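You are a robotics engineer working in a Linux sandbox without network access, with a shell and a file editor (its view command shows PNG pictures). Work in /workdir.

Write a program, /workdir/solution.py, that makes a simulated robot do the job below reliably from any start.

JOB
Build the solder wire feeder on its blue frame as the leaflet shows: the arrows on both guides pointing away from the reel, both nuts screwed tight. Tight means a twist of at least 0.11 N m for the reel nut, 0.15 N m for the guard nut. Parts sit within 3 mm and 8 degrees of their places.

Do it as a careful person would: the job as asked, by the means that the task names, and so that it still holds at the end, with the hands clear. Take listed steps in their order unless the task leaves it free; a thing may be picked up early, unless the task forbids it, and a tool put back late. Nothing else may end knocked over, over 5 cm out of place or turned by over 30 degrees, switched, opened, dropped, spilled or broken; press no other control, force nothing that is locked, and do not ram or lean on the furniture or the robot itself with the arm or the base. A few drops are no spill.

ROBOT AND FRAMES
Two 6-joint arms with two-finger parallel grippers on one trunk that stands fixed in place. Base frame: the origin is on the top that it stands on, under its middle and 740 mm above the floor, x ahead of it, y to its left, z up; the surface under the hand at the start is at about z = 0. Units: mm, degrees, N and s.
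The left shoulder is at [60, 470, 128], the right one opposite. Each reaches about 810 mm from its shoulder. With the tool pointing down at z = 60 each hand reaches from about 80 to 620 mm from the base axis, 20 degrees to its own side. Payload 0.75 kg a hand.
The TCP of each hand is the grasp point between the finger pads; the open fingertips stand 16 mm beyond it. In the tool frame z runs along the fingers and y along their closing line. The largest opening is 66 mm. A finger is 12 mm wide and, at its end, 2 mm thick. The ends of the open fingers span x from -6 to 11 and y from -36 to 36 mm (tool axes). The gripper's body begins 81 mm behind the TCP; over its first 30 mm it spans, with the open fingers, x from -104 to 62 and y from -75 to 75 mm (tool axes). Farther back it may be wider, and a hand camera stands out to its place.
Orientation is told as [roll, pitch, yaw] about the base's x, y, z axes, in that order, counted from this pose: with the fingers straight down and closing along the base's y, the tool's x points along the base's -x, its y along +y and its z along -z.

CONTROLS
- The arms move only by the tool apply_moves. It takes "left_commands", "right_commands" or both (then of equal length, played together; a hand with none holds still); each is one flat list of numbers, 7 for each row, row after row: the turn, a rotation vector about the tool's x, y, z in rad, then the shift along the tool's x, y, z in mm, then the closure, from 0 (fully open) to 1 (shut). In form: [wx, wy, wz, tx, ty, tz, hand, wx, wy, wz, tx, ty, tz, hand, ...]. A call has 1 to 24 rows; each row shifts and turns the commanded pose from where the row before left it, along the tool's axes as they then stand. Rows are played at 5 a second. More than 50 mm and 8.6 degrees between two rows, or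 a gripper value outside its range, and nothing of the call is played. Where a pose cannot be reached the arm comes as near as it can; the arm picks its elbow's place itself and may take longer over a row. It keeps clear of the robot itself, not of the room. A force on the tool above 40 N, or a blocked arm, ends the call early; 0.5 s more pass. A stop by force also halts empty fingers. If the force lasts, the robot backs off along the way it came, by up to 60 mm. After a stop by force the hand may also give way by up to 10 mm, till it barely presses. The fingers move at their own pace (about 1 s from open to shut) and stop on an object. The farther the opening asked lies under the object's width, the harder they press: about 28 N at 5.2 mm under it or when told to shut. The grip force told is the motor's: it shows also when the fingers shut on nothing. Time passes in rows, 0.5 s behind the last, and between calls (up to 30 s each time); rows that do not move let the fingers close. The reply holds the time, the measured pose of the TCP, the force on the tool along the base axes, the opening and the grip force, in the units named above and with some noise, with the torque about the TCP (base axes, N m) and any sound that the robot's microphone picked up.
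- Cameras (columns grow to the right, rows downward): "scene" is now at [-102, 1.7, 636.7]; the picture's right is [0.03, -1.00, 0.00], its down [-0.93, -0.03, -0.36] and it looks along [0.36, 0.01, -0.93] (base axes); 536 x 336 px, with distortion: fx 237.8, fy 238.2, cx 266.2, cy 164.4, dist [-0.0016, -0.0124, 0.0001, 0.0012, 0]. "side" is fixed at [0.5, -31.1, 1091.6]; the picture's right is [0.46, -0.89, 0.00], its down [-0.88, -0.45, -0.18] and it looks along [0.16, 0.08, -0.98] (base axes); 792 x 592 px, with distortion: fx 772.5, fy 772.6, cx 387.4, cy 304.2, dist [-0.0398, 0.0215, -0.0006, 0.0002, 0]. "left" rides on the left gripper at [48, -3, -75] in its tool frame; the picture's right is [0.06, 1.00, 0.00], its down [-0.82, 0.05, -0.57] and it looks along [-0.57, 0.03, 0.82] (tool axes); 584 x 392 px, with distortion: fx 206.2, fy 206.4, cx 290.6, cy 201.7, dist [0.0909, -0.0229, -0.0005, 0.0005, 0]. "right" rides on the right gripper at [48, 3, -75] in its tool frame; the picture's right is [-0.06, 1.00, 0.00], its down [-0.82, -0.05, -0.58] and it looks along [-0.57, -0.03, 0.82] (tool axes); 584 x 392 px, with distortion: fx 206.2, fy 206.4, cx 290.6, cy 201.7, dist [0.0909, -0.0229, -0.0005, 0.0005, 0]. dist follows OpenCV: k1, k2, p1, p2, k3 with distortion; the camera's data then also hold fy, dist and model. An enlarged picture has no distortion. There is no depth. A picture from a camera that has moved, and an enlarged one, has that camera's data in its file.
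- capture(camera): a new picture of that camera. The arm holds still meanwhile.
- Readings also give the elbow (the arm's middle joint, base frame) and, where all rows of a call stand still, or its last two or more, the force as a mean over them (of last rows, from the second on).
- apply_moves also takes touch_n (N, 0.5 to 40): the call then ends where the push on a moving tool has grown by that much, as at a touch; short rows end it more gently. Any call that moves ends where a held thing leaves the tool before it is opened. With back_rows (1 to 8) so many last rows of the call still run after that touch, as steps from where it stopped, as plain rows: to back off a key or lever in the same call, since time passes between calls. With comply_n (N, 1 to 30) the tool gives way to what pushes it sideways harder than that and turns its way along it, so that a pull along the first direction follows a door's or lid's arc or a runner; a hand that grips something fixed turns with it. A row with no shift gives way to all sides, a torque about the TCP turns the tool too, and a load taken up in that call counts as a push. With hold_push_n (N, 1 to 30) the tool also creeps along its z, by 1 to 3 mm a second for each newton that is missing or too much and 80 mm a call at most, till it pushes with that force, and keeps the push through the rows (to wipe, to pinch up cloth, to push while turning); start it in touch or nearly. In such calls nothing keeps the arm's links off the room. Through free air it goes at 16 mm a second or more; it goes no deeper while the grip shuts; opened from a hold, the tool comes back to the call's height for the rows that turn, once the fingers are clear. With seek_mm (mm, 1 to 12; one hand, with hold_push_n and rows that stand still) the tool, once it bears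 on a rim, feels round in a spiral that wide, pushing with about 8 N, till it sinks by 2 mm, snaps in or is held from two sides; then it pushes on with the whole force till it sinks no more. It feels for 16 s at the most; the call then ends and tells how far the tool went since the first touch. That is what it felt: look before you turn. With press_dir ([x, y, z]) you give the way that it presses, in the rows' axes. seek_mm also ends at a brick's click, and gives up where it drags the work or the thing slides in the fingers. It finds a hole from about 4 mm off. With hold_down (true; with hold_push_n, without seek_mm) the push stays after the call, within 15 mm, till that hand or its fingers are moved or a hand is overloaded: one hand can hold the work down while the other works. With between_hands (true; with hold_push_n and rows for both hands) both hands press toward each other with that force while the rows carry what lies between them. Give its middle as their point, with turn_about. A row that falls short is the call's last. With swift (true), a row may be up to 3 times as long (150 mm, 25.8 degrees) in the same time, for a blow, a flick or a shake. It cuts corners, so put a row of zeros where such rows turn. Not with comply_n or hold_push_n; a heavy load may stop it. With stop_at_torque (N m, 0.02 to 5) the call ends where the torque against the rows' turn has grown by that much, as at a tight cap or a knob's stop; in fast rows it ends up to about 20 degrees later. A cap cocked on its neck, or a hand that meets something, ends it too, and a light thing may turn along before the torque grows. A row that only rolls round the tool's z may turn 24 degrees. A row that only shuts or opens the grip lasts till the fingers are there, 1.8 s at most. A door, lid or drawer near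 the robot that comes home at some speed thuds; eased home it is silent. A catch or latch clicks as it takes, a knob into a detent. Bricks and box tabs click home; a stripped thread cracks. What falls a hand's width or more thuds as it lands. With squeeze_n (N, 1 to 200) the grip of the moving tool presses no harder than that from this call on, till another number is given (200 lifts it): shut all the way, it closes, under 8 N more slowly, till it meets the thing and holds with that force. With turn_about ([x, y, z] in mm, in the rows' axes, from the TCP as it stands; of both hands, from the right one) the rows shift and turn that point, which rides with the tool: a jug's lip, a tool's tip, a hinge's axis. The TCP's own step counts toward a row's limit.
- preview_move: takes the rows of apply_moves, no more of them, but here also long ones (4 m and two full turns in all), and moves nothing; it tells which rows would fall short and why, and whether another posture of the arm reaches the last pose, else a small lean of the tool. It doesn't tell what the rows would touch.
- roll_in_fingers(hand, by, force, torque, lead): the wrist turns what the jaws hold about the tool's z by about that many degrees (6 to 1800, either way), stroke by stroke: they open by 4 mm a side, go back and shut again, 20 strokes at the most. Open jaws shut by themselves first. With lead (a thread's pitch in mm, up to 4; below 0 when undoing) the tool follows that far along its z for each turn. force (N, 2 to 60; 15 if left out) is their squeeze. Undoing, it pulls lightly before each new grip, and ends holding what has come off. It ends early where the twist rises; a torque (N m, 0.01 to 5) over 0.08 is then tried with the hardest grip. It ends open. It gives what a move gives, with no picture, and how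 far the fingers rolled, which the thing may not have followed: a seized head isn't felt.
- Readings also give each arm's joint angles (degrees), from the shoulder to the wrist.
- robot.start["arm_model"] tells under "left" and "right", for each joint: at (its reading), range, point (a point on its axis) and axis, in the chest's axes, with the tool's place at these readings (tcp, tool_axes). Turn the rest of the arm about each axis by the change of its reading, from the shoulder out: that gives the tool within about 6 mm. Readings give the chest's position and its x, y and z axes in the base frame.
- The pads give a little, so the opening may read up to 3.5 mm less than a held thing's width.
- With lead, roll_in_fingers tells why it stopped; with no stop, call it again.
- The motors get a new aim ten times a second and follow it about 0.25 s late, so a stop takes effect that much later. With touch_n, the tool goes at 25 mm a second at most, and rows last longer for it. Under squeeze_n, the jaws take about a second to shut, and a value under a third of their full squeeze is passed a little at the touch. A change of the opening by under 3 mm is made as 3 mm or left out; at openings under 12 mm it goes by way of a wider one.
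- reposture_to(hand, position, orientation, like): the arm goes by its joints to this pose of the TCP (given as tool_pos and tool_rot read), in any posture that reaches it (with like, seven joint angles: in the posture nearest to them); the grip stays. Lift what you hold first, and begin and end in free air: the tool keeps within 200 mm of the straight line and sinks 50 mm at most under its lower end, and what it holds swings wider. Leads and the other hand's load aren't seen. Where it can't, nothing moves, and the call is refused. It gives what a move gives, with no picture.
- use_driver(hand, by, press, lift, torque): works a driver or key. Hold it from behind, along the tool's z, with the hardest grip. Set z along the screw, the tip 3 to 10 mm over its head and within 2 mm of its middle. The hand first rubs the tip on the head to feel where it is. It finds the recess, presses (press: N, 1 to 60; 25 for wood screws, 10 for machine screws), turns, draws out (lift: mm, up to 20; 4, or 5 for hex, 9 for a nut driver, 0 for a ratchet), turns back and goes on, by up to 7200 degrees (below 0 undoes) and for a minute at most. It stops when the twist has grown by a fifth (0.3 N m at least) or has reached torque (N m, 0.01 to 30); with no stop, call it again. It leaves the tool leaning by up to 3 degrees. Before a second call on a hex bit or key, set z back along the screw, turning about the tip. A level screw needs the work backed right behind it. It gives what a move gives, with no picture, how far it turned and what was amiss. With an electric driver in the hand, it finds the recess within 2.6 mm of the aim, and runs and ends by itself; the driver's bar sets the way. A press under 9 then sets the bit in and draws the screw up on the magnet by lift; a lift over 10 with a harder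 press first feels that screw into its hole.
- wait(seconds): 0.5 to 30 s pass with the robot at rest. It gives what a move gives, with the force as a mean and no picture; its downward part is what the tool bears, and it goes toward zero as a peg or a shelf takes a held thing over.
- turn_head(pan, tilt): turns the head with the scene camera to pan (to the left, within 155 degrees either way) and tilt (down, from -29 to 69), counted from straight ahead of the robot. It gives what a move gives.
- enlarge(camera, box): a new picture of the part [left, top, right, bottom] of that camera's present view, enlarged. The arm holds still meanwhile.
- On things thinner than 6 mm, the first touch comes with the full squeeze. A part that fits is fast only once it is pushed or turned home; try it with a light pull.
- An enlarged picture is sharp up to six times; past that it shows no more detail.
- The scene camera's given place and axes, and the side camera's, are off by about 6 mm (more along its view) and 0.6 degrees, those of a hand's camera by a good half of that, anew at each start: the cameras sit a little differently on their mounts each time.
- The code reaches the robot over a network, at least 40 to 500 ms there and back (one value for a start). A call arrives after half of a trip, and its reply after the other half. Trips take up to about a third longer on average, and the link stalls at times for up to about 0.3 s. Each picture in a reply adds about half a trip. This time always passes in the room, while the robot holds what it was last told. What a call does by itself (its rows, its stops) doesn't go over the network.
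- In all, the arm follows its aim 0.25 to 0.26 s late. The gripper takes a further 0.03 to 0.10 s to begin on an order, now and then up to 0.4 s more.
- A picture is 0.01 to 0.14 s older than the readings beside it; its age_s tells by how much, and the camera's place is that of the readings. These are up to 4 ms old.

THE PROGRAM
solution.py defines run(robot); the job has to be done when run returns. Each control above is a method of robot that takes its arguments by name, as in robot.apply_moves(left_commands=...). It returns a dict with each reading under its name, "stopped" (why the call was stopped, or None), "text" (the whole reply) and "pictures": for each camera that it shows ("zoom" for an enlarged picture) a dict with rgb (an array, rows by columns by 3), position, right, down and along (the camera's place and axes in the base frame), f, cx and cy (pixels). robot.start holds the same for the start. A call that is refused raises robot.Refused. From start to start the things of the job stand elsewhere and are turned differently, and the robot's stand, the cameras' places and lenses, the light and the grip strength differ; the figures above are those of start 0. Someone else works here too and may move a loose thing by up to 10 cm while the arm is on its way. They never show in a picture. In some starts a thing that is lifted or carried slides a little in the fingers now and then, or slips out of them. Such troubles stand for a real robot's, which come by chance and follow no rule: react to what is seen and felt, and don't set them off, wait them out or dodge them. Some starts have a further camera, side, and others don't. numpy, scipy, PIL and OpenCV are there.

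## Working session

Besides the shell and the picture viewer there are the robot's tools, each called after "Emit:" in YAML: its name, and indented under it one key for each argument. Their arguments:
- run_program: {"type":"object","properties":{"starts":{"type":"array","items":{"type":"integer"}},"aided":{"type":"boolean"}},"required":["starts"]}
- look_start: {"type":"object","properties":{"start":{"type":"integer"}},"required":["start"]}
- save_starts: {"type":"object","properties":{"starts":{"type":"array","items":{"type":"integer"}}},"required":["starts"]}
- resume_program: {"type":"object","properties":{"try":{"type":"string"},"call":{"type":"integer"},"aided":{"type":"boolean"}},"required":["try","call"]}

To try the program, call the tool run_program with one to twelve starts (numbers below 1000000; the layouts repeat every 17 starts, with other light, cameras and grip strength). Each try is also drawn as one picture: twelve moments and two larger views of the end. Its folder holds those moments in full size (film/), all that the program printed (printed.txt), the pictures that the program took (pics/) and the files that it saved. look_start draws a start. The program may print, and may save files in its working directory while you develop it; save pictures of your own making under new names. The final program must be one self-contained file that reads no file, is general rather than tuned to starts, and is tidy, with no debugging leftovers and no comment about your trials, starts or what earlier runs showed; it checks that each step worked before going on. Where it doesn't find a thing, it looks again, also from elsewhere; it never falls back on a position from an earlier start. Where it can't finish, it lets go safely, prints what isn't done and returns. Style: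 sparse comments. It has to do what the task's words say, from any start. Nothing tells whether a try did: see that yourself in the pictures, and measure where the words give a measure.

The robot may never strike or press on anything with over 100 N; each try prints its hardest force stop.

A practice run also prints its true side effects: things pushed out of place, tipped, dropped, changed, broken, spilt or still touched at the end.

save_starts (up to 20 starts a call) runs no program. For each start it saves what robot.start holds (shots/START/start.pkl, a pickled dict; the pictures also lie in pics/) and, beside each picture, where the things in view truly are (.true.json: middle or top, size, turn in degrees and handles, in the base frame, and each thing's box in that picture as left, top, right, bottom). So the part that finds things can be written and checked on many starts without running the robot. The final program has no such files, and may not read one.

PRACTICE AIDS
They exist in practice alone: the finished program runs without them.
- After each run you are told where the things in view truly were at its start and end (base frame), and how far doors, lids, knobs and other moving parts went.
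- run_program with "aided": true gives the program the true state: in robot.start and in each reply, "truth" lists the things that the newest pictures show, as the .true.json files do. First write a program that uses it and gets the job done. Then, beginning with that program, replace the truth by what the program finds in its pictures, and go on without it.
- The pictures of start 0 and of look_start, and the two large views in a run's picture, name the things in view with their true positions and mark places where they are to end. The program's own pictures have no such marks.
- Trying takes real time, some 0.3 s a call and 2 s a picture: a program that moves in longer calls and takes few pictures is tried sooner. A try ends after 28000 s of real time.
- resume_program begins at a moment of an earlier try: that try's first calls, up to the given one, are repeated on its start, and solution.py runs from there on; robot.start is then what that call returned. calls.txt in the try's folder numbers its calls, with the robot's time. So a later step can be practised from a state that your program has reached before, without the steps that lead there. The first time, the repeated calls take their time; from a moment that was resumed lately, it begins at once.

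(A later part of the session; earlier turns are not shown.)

```bash
cd /workdir && sed -n 1,420p src/h_job.py
```

```text
# ---------------------------------------------------------------- what the hands see

class Sight:
    """Fits things in the hands' pictures. frame is the frame's pose as last seen, tilt and all."""

    def __init__(self, room):
        self.room, self.frame = room, None

    def see_frame(self, arm, views, fresh=False, doubt=1.0):
        """Fits the frame; looks for it all over the first picture if it is not where it was."""
        view = views[0]
        hand = [view.fingers] + ([(arm.load.shape, view.tool @ arm.held, 0.8)] if arm.load else [])
        prior = self.room.frame if fresh else self.frame
        spread = np.array([6, 6, 2.5, 0.6, 0.6, 3] if fresh else [3, 3, 1, 0.3, 0.3, 2]) * doubt

        def fit(T):
            for reach in ((4 * doubt, 2), (2, 1, 0.5)):
                result = Fit(FRAME, views, T, spread, others=hand + self.room.mounted(T), reach=reach)
                T = result.pose
            return result

        def best(fits):
            return max(fits, key=lambda f: f.score + f.weakest)

        found = fit(prior)
        if found.weakest < (0.48 if fresh else 0.38):
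            found = best([found] + [fit(prior @ shift(*step)) for step in [*ring(0, 0, 0, 4.5, 6), *ring(0, 0, 0, 9, 8)]])
        if found.weakest < 0.33:
            finds = search(BASE, Tones(view, hidden_by(view, hand)), prior[:3, 3], 140, hand)
            found = best([found] + [fit(T) for _, T in finds[:6] if abs(yaw_of(inv(prior) @ T)) < 60])
        LOG(f"frame {found.score:.2f}/{found.weakest:.2f} moved {twist(inv(prior) @ found.pose).round(1)} sd {found.spread.round(2)}")  # dev
        SHOW("frame", views, [(FRAME, found.pose, hand + self.room.mounted(found.pose))], arm)  # dev
        if found.score < 0.33 or found.weakest < 0.25:
            raise Trouble("the frame is not in sight")
        self.frame, self.room.frame = found.pose, upright(found.pose, PLATE_Z)
        return found

    def see_load(self, arm):
        """Fits the held part, which may have slid or swung between the fingers; gives the picture if it is found."""
        view = arm.zoom(apply(arm.tool @ arm.held, arm.load.shape.points), 14)
        kind, prior = arm.load, view.tool @ arm.held
        pivot = view.tool @ shift(2, 0, TIP - 3)

        def fit(T, slack):
            spread = [1.5 * slack, 0.6, 1.5 * slack, 0.8, 1.5 * slack, 1.5 if kind.period else 0.01]
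            return Fit(kind.shape, [view], T, spread, pivot, [view.fingers], (2, 1, 0.4))

        found = fit(prior, 1)
        if found.score < max(0.9 * arm.sureness, 0.5):
            slips = [pivot @ shift(x, 0, z) @ turn(y=swing) @ inv(pivot) @ prior
                     for x in (-5, 0, 5) for z in (-3, 1, 5, 9) for swing in (-30, -15, 0, 15, 30)]
            other = fit(best_of(fit(T, 3) for T in slips).pose, 2)
            found = other if other.score > found.score + 0.03 else found
        LOG(f"held {found.score:.2f} moved {twist(inv(pivot) @ found.pose @ inv(prior) @ pivot).round(1)} sd {found.spread.round(2)} gap {arm.gap}")  # dev
        SHOW("held", [view], [(kind.shape, found.pose, [view.fingers])], arm, kind)  # dev
        if found.score < 0.33:
            return None
        arm.held, arm.sureness = inv(view.tool) @ found.pose, found.score
        return view

    def inspect(self, arm, frame=True, fresh=False):
        """Looks at the held part and at the frame under it."""
        close = self.see_load(arm)
        if close is None:
            raise Trouble(f"the {arm.load.name} has turned in the fingers")
        if frame:
            self.see_frame(arm, [arm.look(), close], fresh)

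    def see_fingers(self, arm):
        """Finds where the camera sits on the gripper, from the outline of the open fingers."""
        outline, view = finger_outline(arm.gap), arm.look()
        fit = best_of(Fit(outline, [view], view.tool, [5, 5, 5, 0.4, 0.4, 0.4], reach=(4, 2, 0.8, 0.4), start=view.tool @ shift(*step))
                      for step in itertools.product((-5, 0, 5), (-4, 4), (-5, 0, 5)))
        LOG(f"fingers {fit.score:.2f} {twist(inv(view.tool) @ fit.pose).round(2)} sd {fit.spread.round(2)}")  # dev
        if fit.score > 0.6:
            arm.mount = inv(fit.pose) @ view.pose
        return fit.score > 0.6

    def spot(self, arm, kind, expected, radius=130):
        """The pose of a thing in the hand's picture, near where it is expected; None if it is not there."""
        view = arm.look()
        covers = [view.fingers] + ([] if self.room.frame is None else self.room.mounted(self.room.frame))
        finds = search(kind, Tones(view, hidden_by(view, covers)), expected[:3, 3], radius, covers)
        LOG("spot", [(round(q, 2), (T[:3, 3] - expected[:3, 3]).round()) for q, T in finds[:1]])  # dev
        SHOW("spot", [view], [(kind.shape, T, covers) for _, T in finds[:1]], arm, kind)  # dev
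        if finds and finds[0][0] > 0.75:
            return kind.alike(upright(finds[0][1], finds[0][1][2, 3]), expected)
        return None

    def refine(self, arm, kind, part, doubt, others=()):
        view = arm.zoom(apply(part, kind.shape.points), 8 + 2 * doubt)
        starts = [part] + [part @ shift(*step) for step in ring(0, 0, 0, doubt, 6)]
        starts += [part @ turn(z=yaw) for yaw in (-20, 20) if kind.period == 60]
        fit = best_of(Fit(kind.shape, [view], part, kind.spread(doubt, 0.6 * doubt, 0.3, 5 * doubt), others=[view.fingers, *others],
                          reach=(2.5, 1.2, 0.5), start=T) for T in starts)
        LOG(f"refine {fit.score:.2f} moved {twist(inv(part) @ fit.pose).round(1)} z {fit.pose[2, 3]:.1f} sd {fit.spread.round(2)} arrow {kind.arrow(view, fit.pose):.2f}")  # dev
        SHOW("refine", [view], [(kind.shape, fit.pose, [view.fingers, *others])], arm, kind)  # dev
        if fit.score < 0.35 or kind.arrow(view, fit.pose) < 0:
            raise Trouble(f"the {kind.name} is not where it was")
        return fit.pose

    def check(self, arm, kind):
        """The pose of a part that has been let go on its pins, relative to its seat; None if it is not there."""
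        close = arm.zoom(apply(self.frame @ kind.seat, kind.shape.points), 14)
        self.room.seated.append(kind)
        try:
            self.see_frame(arm, [arm.look(), close])
        finally:
            self.room.seated.remove(kind)
        seat = self.frame @ kind.seat
        others = [close.fingers, *self.room.mounted(self.frame)]
        fits = [Fit(kind.shape, [close], seat @ shift(z=z), kind.spread(0.5, 2, 2, 3), others=others, reach=(2, 1, 0.5))
                for z in np.arange(0, kind.entry + 2, 3)]
        fit = max(fits, key=lambda f: f.score + 0.05 * (f is fits[0]))
        miss = inv(seat) @ fit.pose
        LOG(f"check {kind.name} {fit.score:.2f} {twist(miss).round(1)} sd {fit.spread.round(2)} arrow {kind.arrow(close, fit.pose):.2f}")  # dev
        SHOW("check", [close], [(kind.shape, fit.pose, others)], arm, kind)  # dev
        return miss if fit.score > 0.35 and kind.arrow(close, fit.pose) >= 0 else None


# ---------------------------------------------------------------- the job

class Job:
    def __init__(self, robot):
        self.robot = robot
        self.arms = [Arm(robot, "left"), Arm(robot, "right")]
        self.room = Room(robot, self.arms)
        self.planner = Planner(self.room)
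        self.sight = Sight(self.room)
        self.pinned = self.tight = False

    def travel(self, arm, goal):
        q = arm.joints_for(goal)
        if q is None:
            raise Trouble(f"the {arm.hand} arm can't reach")
        if not arm.follow(self.planner.route(arm, q)):
            raise Trouble(f"the {arm.hand} arm was stopped: {arm.stopped}")

    def park(self, but=None):
        for arm in self.arms:
            home = shift(arm.shoulder[0] + 170, arm.shoulder[1], 310) @ DOWN
            if arm is not but and norm(arm.miss(home)[:3]) > 40:
                self.travel(arm, home)
                before = arm.read  # dev
                arm.reposture(arm.aim[:3, 3])
                LOG(f"parked {arm.hand} jump {twist(inv(before) @ arm.read).round(1)} drift {arm.drift.round(1)} bias {arm.bias.round(1)}")  # dev

    def calibrate(self, arm):
        """Finds the joints' offsets and the camera's mount from several views of the frame."""
        self.park(but=arm)
        sure = self.sight.see_fingers(arm)
        mount, first = arm.mount, self.room.frame
        known = any(other.calibrated for other in self.arms)
        doubts = np.r_[[2.0] * 6, [0.25 if sure else 4] * 3, [0.25] * 3, [2, 2, 0.3, 0.5] if known else [10, 10, 0.3, 2]]
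        seen, x = [], np.zeros(16)

        def frame(x):
            return first @ untwist([*x[12:15], 0, 0, x[15]])

        def misfit(x):
            poses = [inv(frame(x)) @ arm.chain.forward(q + x[:6]) @ untwist(x[6:12]) @ mount @ T for q, T in seen]
            return np.concatenate([twist(T) / [0.4, 0.4, 0.6, 0.2, 0.2, 0.15] for T in poses] + [x / doubts])

        for distance, roll, aside in ((190, 0, (0, 0)), (130, 0, (30, 45)), (130, -45, (-45, 30)), (130, -110, (-20, -45)),
                                      (130, 0, (45, -35)), (125, 90, (0, 0))):
            self.travel(arm, self.planner.vantage(arm, self.room.frame[:3, 3], distance, roll, aside))
            arm.play([arm.aim])
            view = arm.look()
            try:
                fit = self.sight.see_frame(arm, [view], True, 1.3 if seen else 3)
            except Trouble:
                continue
            seen.append((view.joints, inv(view.pose) @ fit.pose))
            x = least_squares(misfit, x, loss="soft_l1").x
            arm.offsets, arm.mount = x[:6], untwist(x[6:12]) @ mount
            self.room.frame = upright(frame(x), PLATE_Z)
        LOG("calibrated", arm.hand, len(seen), x.round(2), "rms", misfit(x)[:-16].reshape(-1, 6).std(0).round(1))  # dev
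        if len(seen) < 3:
            raise Trouble(f"the {arm.hand} hand does not see the frame")
        if not known:
            self.room.correct_head(shift(*(self.room.frame - first)[:2, 3]))
        arm.calibrated = True

    def allowed(self, arm, tool):
        """Whether the robot itself lets the hand go there, and a little farther."""
        self.park(but=arm)
        out = tool[:2, 3] - arm.shoulder[:2]
        above = arm.joints_for(arm.raised(tool))
        down = arm.joints_for(shift(*-4 * out / norm(out), -3) @ tool, above + arm.offsets)
        return down is not None and arm.allows(self.planner.route(arm, above) + [down])

    def choose(self, kind):
        verdicts = {}
        for carry in self.planner.carries(kind):
            for T in (carry.pick @ carry.grasp.tool, carry.put @ carry.grasp.tool):
                key = (carry.arm.hand, T.round(1).tobytes())
                if key not in verdicts:
                    verdicts[key] = self.allowed(carry.arm, T)
                if not verdicts[key]:
                    break
            else:
                LOG(f"plan {carry.arm.hand} g{[g is carry.grasp for g in kind.all_grasps].index(True)} cost {carry.cost:.1f} q6 {[round(carry.arm.joints_for(T @ carry.grasp.tool)[5]) for T in (carry.pick, carry.put)]}", '' if carry.final else f"to {carry.put[:2, 3].round()}")  # dev
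                self.park(but=carry.arm)
                return carry
            if len(verdicts) > 60:
                break
        raise Trouble(f"no hand gets at the {kind.name}")

    def opening(self, kind, grasp, tool):
        """An opening that leaves as much room inside the fingers as outside them."""
        room = clearance(tool, grasp.width + 6, self.room.obstacles(kind))
        return min(grasp.width + 6 + np.clip(room - 3, 0, 10), OPEN)

    @staticmethod
    def centre(arm, tool, across, up):
        """Corrects the pose of the open fingers round a part."""
        for _ in range(4):
            miss = arm.miss(tool)
            LOG(f"  centre {_} {miss.round(1)} F {arm.force} z {arm.tool[2, 3]:.1f}")  # dev
            if norm(miss[:2]) < across and abs(miss[2]) < up:
                break
            arm.move(tool, free=abs(miss[2]) < 3)

    @staticmethod
    def shut(arm, kind, grasp, part):
        held = inv(arm.tool) @ part
        arm.grip(0)
        LOG(f"gripped gap {arm.gap} of {grasp.width}, {arm.force}")  # dev
        if not -4 - 0.04 * grasp.width < arm.gap - grasp.width < 2:
            arm.grip(grasp.width + 12)
            raise Trouble(f"the fingers missed the {kind.name}")
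        arm.load, arm.grasp, arm.sureness, arm.held_gap = kind, grasp, 0.0, arm.gap
        arm.held = shift(y=-apply(held, grasp.tool[:3, 3])[1]) @ held

    def take(self, kind, carry):
        """Finds a part from above, closes in on it and grips it."""
        arm, grasp = carry.arm, carry.grasp
        arm.closure = 0.0
        self.travel(arm, arm.raised(carry.pick @ grasp.tool))
        level = carry.pick[2, 3]
        part = self.sight.spot(arm, kind, carry.pick) if level < 10 else carry.pick
        if part is None:
            self.room.absent.append((kind, self.room.loose.pop(kind)))
            raise Trouble(f"the {kind.name} is not where it was")
        self.room.loose[kind] = upright(part, level)
        obstacles = self.room.obstacles(kind)
        before, now = (self.planner.cost(arm, upright(T, level) @ grasp.tool, grasp.width, obstacles) for T in (carry.pick, part))
        if norm(part[:2, 3] - carry.pick[:2, 3]) > 35 or now > before + 6:
            raise Trouble(f"the {kind.name} lies otherwise than was thought")
        over = kind.height - grasp.tool[2, 3] + TIP
        arm.settle(arm.raised(shift(z=over + 35) @ part @ grasp.tool, 0), 4, 6)
        part = self.sight.refine(arm, kind, part, 4)
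        arm.closure = 1 - self.opening(kind, grasp, part @ grasp.tool) / OPEN
        arm.settle(shift(z=over + 7) @ part @ grasp.tool, 1.5, 3)
        closer = self.sight.refine(arm, kind, part, 1.5)
        if norm(closer[:2, 3] - part[:2, 3]) > 3:
            raise Trouble(f"the {kind.name} is being moved")
        arm.settle(shift(z=4) @ closer @ grasp.tool, 2, 2.5)
        self.centre(arm, closer @ grasp.tool, 1.0 if kind.torque else 1.5, 1.5)
        if arm.force[2] > 12:
            arm.move(shift(z=1.5) @ arm.tool, free=False)
        self.shut(arm, kind, grasp, closer)

    def release(self, arm):
        kind, grasp, arm.load = arm.load, arm.grasp, None
        arm.relax()
        arm.grip(self.opening(kind, grasp, arm.tool))
        LOG(f"released z {arm.tool[2, 3]:.1f} F {arm.force}")  # dev
        arm.move(arm.raised(shift(z=kind.height - grasp.tool[2, 3] + TIP + 14) @ arm.tool, 0), 15, free=False)

    def put_down(self, arm, place):
        kind = arm.load
        self.travel(arm, arm.raised(place @ inv(arm.held)))
        arm.settle(shift(z=40) @ place @ inv(arm.held), 5, 6)
        if self.sight.see_load(arm):
            arm.settle(shift(z=8) @ place @ inv(arm.held), 3, 3)
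        arm.move(shift(z=-9) @ place @ inv(arm.held), 3, free=False, touch_n=8)
        LOG("put down", twist(inv(place) @ arm.tool @ arm.held).round(1), arm.force)  # dev
        self.room.loose[kind] = upright(arm.tool @ arm.held, 0)
        self.release(arm)

    def let_go(self):
        """Frees the hands: a part stays on its pins if it is on them, and else goes back on the bench."""
        for arm in self.arms:
            kind = arm.load
            if kind is None:
                continue
            if self.on_pins(kind, inv(self.room.frame @ kind.seat) @ arm.tool @ arm.held):
                self.pinned = True
                self.release(arm)
                continue
            mover = (arm, Grasp(inv(arm.held), arm.grasp.width, 0.0))
            holds = [hold for _, (holds,) in self.planner.places(kind, [mover], self.room.obstacles(kind), [arm]) for hold in holds]
            self.put_down(arm, min(holds, key=lambda hold: hold[0])[1] if holds else upright(self.room.loose[kind], 0))

    @staticmethod
    def on_pins(kind, miss):
        return norm(miss[:2, 3]) < 4 and miss[2, 3] < kind.entry - 2.5

    def seat(self, arm, seat):
        """Brings the held part over its pins and down on them."""
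        kind, sight = arm.load, self.sight

        def goal(height):
            return sight.frame @ shift(z=height) @ seat @ inv(arm.held)

        def miss():
            return twist(inv(sight.frame @ seat) @ arm.tool @ arm.held)

        sight.frame = self.room.frame
        self.travel(arm, arm.raised(goal(kind.entry + 22)))
        planned = self.planner.cost(arm, goal(0), arm.grasp.width, self.room.obstacles(kind), kind.entry + 12)
        sight.inspect(arm, fresh=True)
        if self.planner.cost(arm, goal(0), arm.grasp.width, self.room.obstacles(kind), kind.entry + 12) > max(planned, 25) + 25:
            raise Trouble(f"the {kind.name} needs another grip")
        if arm.miss(goal(kind.entry + 22))[2] < -10:
            arm.settle(arm.raised(goal(kind.entry + 22), 0), 4, 5)
            sight.inspect(arm, fresh=True)
        for _ in range(6):
            arm.settle(goal(kind.entry + 8), 2, 2.5)
            sight.inspect(arm)
            arm.settle(goal(kind.entry + 3), 0.7, 2.5, 7)
            arm.move(goal(kind.entry - 8), 2.5, free=False, touch_n=10)
            LOG(f"in {miss().round(1)} F {arm.force}")  # dev
            sight.inspect(arm, frame=False)
            if miss()[2] < kind.entry - 2.5 and norm(miss()[:2]) < 2.5:
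                for touch in (12, 18, 24):
                    start = miss()[2]
                    arm.move(goal(-6), 5, free=False, touch_n=touch)
                    LOG(f"down {miss().round(1)} F {arm.force}")  # dev
                    if miss()[2] < 1 or (kind.torque and start - miss()[2] < 1):
                        break
                sight.inspect(arm)
                LOG("seat", miss().round(1))  # dev
                if miss()[2] < (kind.entry - 2.5 if kind.torque else 4) and norm(miss()[:2]) < 2.5:
                    return
            arm.move(goal(kind.entry + 5), 10, free=False)
        raise Trouble(f"the {kind.name} does not go on")

    def sweep(self, arm, kind):
        """The clear range of the wrist's roll round the present one, growing as a nut is tightened."""
        obstacles = self.room.obstacles(kind)
        ends = []
        for way in (-10, 10):
            rolls = np.arange(arm.rolled, 16 * way, way)
            joints = [np.r_[arm.q[:5], -arm.side * roll] for roll in rolls]
            clear = [clearance(arm.chain.forward(q + arm.offsets), arm.gap + 12, obstacles) > 2 for q in joints[1:]]
            count = (clear + [False]).index(False)
            while count and not arm.allows(joints[1:count + 1]):
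                count = max(count - 2, 0)
            ends.append(arm.rolled + count * way)
        LOG("sweep", np.round(ends), round(arm.rolled))  # dev
        return ends

    def tighten(self, arm, kind, end, friction):
        """Turns on in small steps while the wrist's torque is read; gives the highest twist that was held."""
        wanted, peak, strained = kind.torque + 0.075, 0.0, 0.0
        twist_now = 0.0
        while arm.rolled < end - 3 and strained < 30:
            step = min(np.clip(80 * (wanted - twist_now), 3, 15), end - arm.rolled)
            arm.roll(step, 3)
            readings = [arm.torque]
            while len(readings) < 4 and np.mean(readings) - friction > 0.7 * wanted:
                arm.roll(0)
                readings.append(arm.torque)
            twist_now = np.mean(readings) - friction
            peak = max(peak, twist_now)
            strained += step * (peak > 0.7 * wanted)
            LOG(f"  tighten {arm.rolled:.0f} {np.round(readings, 2)} gap {arm.gap}")  # dev
            if twist_now >= wanted or arm.gap < arm.grasp.width - 2.5:
                break
        LOG(f"tight {peak:.3f} friction {friction:.3f} strained {strained:.0f}")  # dev
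        return peak

    def screw(self, arm, kind):
        """Runs a nut down its stud in strokes of the wrist, and tightens it."""
        grasp = arm.grasp
        arm.relax()
        start, end = self.sweep(arm, kind)
        free, snug, turned, tries = [], False, 0.0, 0
        while turned < 5000 and tries < 4:
            first, peak = arm.rolled, 0.0
            if snug:
                peak = self.tighten(arm, kind, end, np.clip(np.median(free or [0.07]), 0.04, 0.2))
                snug = peak > 0.08
                tries += snug
            else:
                snug = not arm.roll(end - first, stop_at_torque=0.1)
                free += [arm.torque] * (not snug)
                LOG(f"stroke {first:.0f} {arm.rolled:.0f} Tz {arm.torque} F {arm.force} gap {arm.gap}")  # dev
            if peak > kind.torque + 0.035:
                return
            turned += max(arm.rolled - first, 30)
            nut, arm.load = arm.tool @ arm.held, None
            arm.relax()
            arm.grip(grasp.width + 12)
            self.centre(arm, nut @ inv(arm.held), 2.5, 3)
            arm.roll(start - arm.rolled)
            nut = self.sight.refine(arm, kind, kind.alike(nut, arm.tool @ DOWN), 1.5)
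            LOG("nut", twist(inv(self.sight.frame @ kind.seat) @ nut).round(1))  # dev
            self.centre(arm, nut @ grasp.tool, 1.2, 2)
            self.shut(arm, kind, grasp, nut)
        raise Trouble(f"the {kind.name} does not get tight")

    def hunt(self, kind, level=0.0):
        """Looks for a thing with the hands' cameras, all over the bench."""
        last = next((T[:2, 3] for other, T in self.room.absent[::-1] if other is kind), np.array([250.0, 0]))
        spots = np.array([last, *itertools.product((110, 330), (-330, -110, 110, 330))], float)
        for spot in spots[np.argsort(norm(spots - last))]:
            arm = min(self.arms, key=lambda arm: abs(norm(arm.shoulder[:2] - spot) - 330))
            arm.closure = 0.0
            self.park(but=arm)
            self.travel(arm, self.planner.vantage(arm, [*spot, 0], 210, 0))
            T = self.sight.spot(arm, kind, shift(*spot, level), 190)
            if T is not None and self.room.on_bench(T[:2, 3]):
                return upright(T, level)
        raise Trouble(f"the {kind.name} is nowhere in sight")
```

```bash
cd /workdir && sed -n 420,520p src/h_job.py; cat src/d_parts.py; cat src/d_models.py
```

```text
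    def examine(self, kind):
        """Looks at a part's seat, also from elsewhere if need be; gives its pose relative to the seat, or None."""
        seat = (self.room.frame @ kind.seat)[:3, 3]
        arm = min(self.arms, key=lambda arm: norm(arm.tool[:3, 3] - seat))
        found = None
        for roll in (None, 60, -60):
            if roll is not None or norm(arm.tool[:3, 3] - seat) > 140:
                arm.closure = 0.0
                self.park(but=arm)
                self.travel(arm, self.planner.vantage(arm, seat, 110, roll or 0))
            miss = self.sight.check(arm, kind)
            if miss is not None and miss[2, 3] < 3:
                return miss
            found = found if miss is None else miss
        return found

    def locate(self, kind):
        """Notes where a part is; gives its pose relative to its seat if it is on the frame."""
        miss = self.examine(kind) if self.pinned else None
        if miss is None:
            self.pinned = False
            self.park()
            self.room.survey()
            miss = None if kind in self.room.loose else self.examine(kind)
        if miss is not None:
            self.room.loose[kind] = self.room.frame @ kind.seat @ miss
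        elif kind not in self.room.loose:
            self.room.loose[kind] = self.hunt(kind)
        return miss

    def advance(self, kind):
        """Does the next thing that a part needs; True once it is seen to be fitted."""
        miss = self.locate(kind)
        if miss is not None and miss[2, 3] < 3 and (self.tight or not kind.torque):
            return True
        carry = self.choose(kind)
        arm = carry.arm
        self.take(kind, carry)
        if not (kind.torque and miss is not None and self.on_pins(kind, miss)):
            self.pinned = False
            arm.settle(shift(z=20) @ arm.tool, 5, 5)
            self.sight.inspect(arm, frame=False)
            if not carry.final:
                self.put_down(arm, carry.put)
                return False
            self.seat(arm, inv(self.room.frame) @ carry.put)
        self.pinned, self.tight = True, False
        if kind.torque:
            self.screw(arm, kind)
            self.tight = True
        self.release(arm)
        return False

    def fit_part(self, kind):
        self.pinned = self.tight = False
        for _ in range(12):
            try:
                self.let_go()
                if self.advance(kind):
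                    del self.room.loose[kind]
                    self.room.seated.append(kind)
                    return
            except (Trouble, self.robot.Refused) as trouble:
                print(f"Trying again: {trouble}")
                LOG("TROUBLE", trouble)  # dev
        raise Trouble(f"the {kind.name} could not be fitted")

    def build(self):
        for arm in self.arms:
            arm.reposture(arm.read[:3, 3] + [-20, 30 * arm.side, 25])
        self.park()
        self.room.survey()
        if self.room.frame is None:
            self.room.frame = self.hunt(BASE, PLATE_Z)
        for arm in sorted(self.arms, key=lambda arm: norm(arm.shoulder - self.room.frame[:3, 3])):
            self.calibrate(arm)
        for kind in PARTS:
            LOG("=====", kind.name)  # dev
            self.fit_part(kind)

    def finish(self):
        self.let_go()
        self.park()


def run(robot):
    robot = TAP(robot)  # dev
    job = Job(robot)
    for step in (job.build, job.finish):
        try:
            step()
        except (Trouble, robot.Refused) as trouble:
            print(f"Stopped: {trouble}")
    left = [kind.name for kind in PARTS if kind not in job.room.seated]
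    print("Not done: " + ", ".join(left) if left else "The feeder is built.")


# ---------------------------------------------------------------- what to know of each thing

class Kind:
    """A thing to find. period: the turn after which it looks alike (0 round, 180 but for its arrow)."""

    def __init__(self, name, shape, key, period=0, patches=None):
        self.name, self.shape, self.key, self.period = name, shape, key, period
        self.patches = patches or [shape.solid(0)]
        body = np.vstack(self.patches)
        low, high = body.min(0), body.max(0)
        self.middle = np.r_[(low + high)[:2] / 2, 0]
        self.size = norm(body[:, :2] - self.middle[:2]).max()
        self.blob = 0.2 * np.sqrt(np.prod((high - low)[:2])) + 2
        self.face = high[2]
        self.height = shape.points[:, 2].max()
        self.turns = [turn(z=a) for a in {0: range(0, 360, 15), 60: range(0, 360, 60)}.get(period, [0])]

    def spread(self, across, up, tilt, yaw):
        return [across, across, up, tilt, tilt, yaw if self.period else 0.01]

    def alike(self, T, near):
        """The pose that looks the same as T and is turned most nearly like near."""
        off = yaw_of(inv(T) @ near)
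        return T @ turn(z={0: off, 60: off - wrap(off, 60)}.get(self.period, 0))

    def arrow(self, view, T):
        """How clearly a guide's arrow points along its x: 0.2 at best, below 0 if it points the other way."""
        if self.period != 180:
            return 0.0
        spots = np.array([[-2.7, -2.7, 28], [-2.7, 2.7, 28], [2.7, -2.7, 28], [2.7, 2.7, 28]])
        light = np.log(view.sample(view.smooth, view.pixels(apply(T, spots))[None])[0].max(-1) + 10)
        return float(np.clip(0.5 * (light[2:].mean() - light[:2].mean()), -0.2, 0.2))

    def fitted(self, seat, entry, grasps, spare=(), torque=0.0):
        """Its seat on the frame, how far above that it meets its pin, and the grasps to fit it or only to move it."""
        self.seat, self.entry, self.torque, self.grasps = shift(*seat), entry, torque, grasps
        leaning = [g._replace(tool=g.tool @ shift(z=TIP - 3) @ turn(y=lean) @ shift(z=1.5 - TIP), cost=g.cost + 6)
                   for g in (*grasps, *spare) for lean in (-22, 22)]
        self.all_grasps = [*grasps, *spare, *leaning]
        return self


Grasp = collections.namedtuple("Grasp", "tool width cost")


def pinch(width, x, y, tips, yaws=(0,), cost=0.0, inset=2.5):
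    """Grasps with the middle of the fingertips at x, y and tips in the part's frame."""
    return [Grasp(shift(x, y, tips + TIP) @ turn(z=yaw) @ DOWN @ shift(-inset), width, cost) for yaw in yaws]


BOTH_WAYS, CROSSWISE = (0, 180), (90, 270)
GUIDE_GRASPS = pinch(30, 0, 0, 13, BOTH_WAYS), [g for y in (-11, 11) for g in pinch(16, 0, y, 21, CROSSWISE, 8)]
BASE = Kind("frame", FRAME, lambda t: t.tinted(-118, 22, 0.25), 360)
PARTS = [
    Kind("pinch lever", LEVER, lambda t: t.tinted(76, 13, 0.4), 360, [LEVER.solid(0), LEVER.solid(1)])
    .fitted((38, 38, 0), 19, pinch(18, -26, 0, 4, BOTH_WAYS) + pinch(20, -4, -21.5, 4, CROSSWISE, 2),
            pinch(18, -43, 0, 4, BOTH_WAYS, 8) + pinch(18, 33, 0, 4, BOTH_WAYS, 4)),
    Kind("pinch roller", PINCH_ROLLER, lambda t: t.tinted(4, 20, 0.4))
    .fitted((34, 14.8, 10), 16, pinch(26, 0, 0, 5, inset=2)),
    Kind("drive roller", DRIVE_ROLLER, lambda t: t.tinted(77, 12, 0.4) * (0.6 + 0.4 * band(t.chroma, 0, 1.2, 0.2)), 60)
    .fitted((34, -11.4, 10), 15.5, pinch(26, 0, 0, 5, (0, 20, 40), inset=2)),
    Kind("inlet guide", INLET, lambda t: t.bright(), 180, [rect(-8, 8, -15, 15, 28)])
    .fitted((-8, 2, 0), 11, *GUIDE_GRASPS),
    Kind("outlet guide", OUTLET, lambda t: t.tinted(158, 25, 0.45), 180)
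    .fitted((76, 1.5, 0), 11, *GUIDE_GRASPS),
    Kind("roller guard", GUARD, lambda t: np.maximum(t.tinted(45, 22, 0.2, 1.0), 0.6 * t.bright()), 360,
         [rect(-38, 38, -9, 9, 14), GUARD.solid(1)])
    .fitted((38, -45, 30), 26, pinch(18, 4, 0, 6.5, BOTH_WAYS), [g for x in (-25, 25) for g in pinch(18, x, 0, 6.5, BOTH_WAYS, 5)]),
    Kind("guard nut", GUARD_NUT, lambda t: t.tinted(82, 12, 0.5) * (0.6 + 0.4 * band(t.chroma, 1.15, 9, 0.2)))
    .fitted((34, -45, 44), 12, pinch(25.4, 0, 0, 8, inset=0), torque=0.15),
    Kind("cork brake disc", CORK, lambda t: t.tinted(59, 12, 0.3, 0.9), 0, [ring(0, 0, 11, 21)])
    .fitted((-66, 22, 0), 59.3, pinch(42, 0, 0, 3.5, inset=2)),
    Kind("wire reel", REEL, lambda t: t.tinted(42, 16, 0.6))
    .fitted((-66, 22, 11), 48.3, pinch(54, 0, 0, 22, inset=2)),
    Kind("reel nut", REEL_NUT, lambda t: t.dark())
    .fitted((-66, 22, 47), 12.3, pinch(33.4, 0, 0, 7.5, inset=0), torque=0.11),
]


# ---------------------------------------------------------------- the frame and its parts

PLATE_Z = 31.7


def pin(x, y, z0, z1, r, chamfer, rise):
    return lathe(x, y, [(r, z0), (r, z1 - rise), (r - chamfer, z1)])


def puck(r, z0, z1, bevel):
    return lathe(0, 0, [(r - bevel, z0), (r, z0 + bevel), (r, z1 - bevel), (r - bevel, z1)], 32)


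def frame_shape():
    solids = [block(-102, 102, -58, 58, -5, 0, 1.5), pin(34, -11.4, 0, 10, 11, 0.7, 0.7),
              pin(34, -45, 0, 30, 7, 0.7, 0.7), pin(64, -45, 0, 30, 7, 0.7, 0.7), pin(-66, 22, 0, 45.7, 5, 0.8, 1.2),
              lathe(34, -11.4, [(4.62, 10), (4.62, 23), (3.04, 25.5)], 6)]
    marks = [(ring(34, -11.4, 25.5, 3.04, 6), 0.5)]
    pins = [(x, y, 0, 11, 2.5, 0.95, 1.4) for x, y in ((76, -7), (76, 10), (-8, -7), (-8, 11))]
    pins += [(74, 38, 0, 16, 3, 1.15, 1.7), (-4, 38, 0, 19, 4, 1.15, 1.7), (64, -45, 30, 43, 3, 1.15, 1.7),
             (34, -45, 30, 56, 3, 1, 1), (-66, 22, 45.7, 59.3, 4, 1, 1)]
    for x, y, z0, z1, r, chamfer, rise in pins:
        solids.append(pin(x, y, z0, z1, r, chamfer, rise))
        marks += [(ring(x, y, z1, r - chamfer), 0.5), (ring(x, y, z1 - rise, r + 0.02), 0.4)]
    for x, y in itertools.product((-92, 92), (-48, 48)):
        marks += [(ring(x, y, 0.7, 3.1), 1), (ring(x, y, 1.1, 1.4), 0.5)]
    return Shape([(s, 1) for s in solids], marks)


def guide_shape(*fittings):
    arrow = np.array([[-4, -5, 28.02], [5, 0, 28.02], [-4, 5, 28.02]])
    return Shape([(block(-8, 8, -15, 15, 0, 28, 0.8, 2.6), 1), *fittings],
                 [(arrow, 2), (rect(-8, 8, -15, 15, 27.2, 2.6), 0.5)])


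def nut_shape(r, z0, z1, collar, bore):
    return Shape([(puck(r, z0, z1, 0.1), 1), (lathe(0, 0, [(collar, 0), (collar, z0)]), 1)],
                 [(ring(0, 0, z1, r - 0.1, 32), 0.5)], [(ring(0, 0, z1 - 0.45, bore), 1)])


FRAME = frame_shape()
LEVER = Shape([(block(-52, 52, -9, 9, 0, 11.3, 1, 2), 1), (block(-14, 6, -31.5, -8, 0, 10, 1, 2), 1),
               (pin(-4, -23.2, 10, 26, 3.45, 1.1, 1.8), 1), (apply(turn(z=90), rod(9, 17, -17, 6, 2.5, 2.5)), 0.3)],
              [(ring(-4, -23.2, 26, 2.35), 0.5), (rect(-52, 52, -9, 9, 10.3, 2), 0.5)],
              [(ring(-42, 0, 10.1, 4.25), 2), (ring(36, 0, 10.1, 3.4), 2)])
PINCH_ROLLER = Shape([(puck(13, 0, 16, 1), 1)],
                     [(ring(0, 0, 16, 7.5), 1), (ring(0, 0, 16, 4.75), 0.5), (ring(0, 0, 15, 13, 32), 0.3)],
                     [(ring(0, 0, 15, 3.75), 1)])
DRIVE_ROLLER = Shape([(puck(12.95, 0, 16, 0.25), 1)],
                     [(ring(0, 0, 16, 6.35, 6), 1), (ring(0, 0, 16, 12.7, 32), 0.3), (ring(0, 0, 7.7, 12.95, 32), 0.3)],
                     [(ring(0, 0, 14.8, 4.95, 6), 1)])
INLET = guide_shape((rod(8, 18, 0, 18, 1.8, 0.9), 0.3), (rod(-10, -8, 0, 18, 4.8, 4.8), 0.5))
OUTLET = guide_shape((rod(-17.5, -8, 0, 18, 0.7, 1.2), 0.3), (rod(8, 14, 0, 18, 5, 5), 0.5),
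                     (rod(14, 24, 0, 18, 2.5, 2.5), 0.5))
GUARD = Shape([(block(-38, 38, -9, 9, 0, 14, 0.9, 2), 1), (block(-38, 38, 9, 76, 0, 3), 1)],
              [(ring(-4, 0, 14, 4.25), 0.5), (ring(26, 0, 14, 4.25), 0.5), (rect(-38, 38, -9, 9, 13.1, 2), 0.5)],
              [(ring(-4, 0, 13, 3.35), 2), (ring(26, 0, 13, 3.35), 2)])
CORK = Shape([(puck(21, 0, 11, 1.3), 0.7)], [(ring(0, 0, 9.7, 21, 32), 1), (ring(0, 0, 1.3, 21, 32), 1)],
             [(ring(0, 0, 9.5, 5.3), 1)])
REEL = Shape([(puck(27, 32.6, 36, 0.65), 1), (puck(27, 0, 3.4, 0.65), 1), (lathe(0, 0, [(23.7, 3.4), (23.7, 32.6)], 32), 1)],
             [(ring(0, 0, 36, 6.6), 0.5)], [(ring(0, 0, 34.7, 5.3), 1)])
GUARD_NUT = nut_shape(12.7, 7, 19, 7.1, 3.35)
REEL_NUT = nut_shape(16.7, 6, 20, 10, 4.45)


# ---------------------------------------------------------------- the gripper, in its tool frame

TIP = 16.0


def finger_pair(points, gap):
    return [(np.asarray(points, float) + [0, gap / 2, 0]) * [1, side, 1] for side in (-1, 1)]


@functools.lru_cache(None)
def fingers(gap):
    sections = [rect(-2.5, 8.5, 0, 2, TIP), rect(-27, 26, 3, 24, -45), rect(-22, 22, 3, 24, -72)]
    return Shape([(f, 0) for f in finger_pair(np.vstack(sections), gap)])


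def finger_outline(gap):
    lines = [[(11.63, 11.29, -4), (8.38, 1.41, 15.02)], [(6.5, 0.26, 16.97), (-0.58, 0.05, 16.2)],
             [(-3.03, 0.27, 13.52), (-15.33, 3.74, -20)]]
    return Shape([], [(f, 1) for line in lines for f in finger_pair(line, gap)])


WRIST = Shape([(block(-36, 36, -78, 78, -115, -75), 0), (block(-106, 0, -28, 28, -150, -81), 0),
               (block(0, 70, -18, 18, -105, -62), 0), (block(-50, 50, -50, 50, -250, -110), 0)])
MAST = Shape([(lathe(0, 0, [(52, 0), (52, 40), (35, 90)], 12), 0), (np.vstack([ring(0, 0, 60, 28, 8), ring(-100, 0, 620, 28, 8)]), 0)])
LEAFLET = Shape([(np.vstack([rect(0, 10, -215, 215, 0), rect(140, 200, -215, 215, 270)]), 0)])
```

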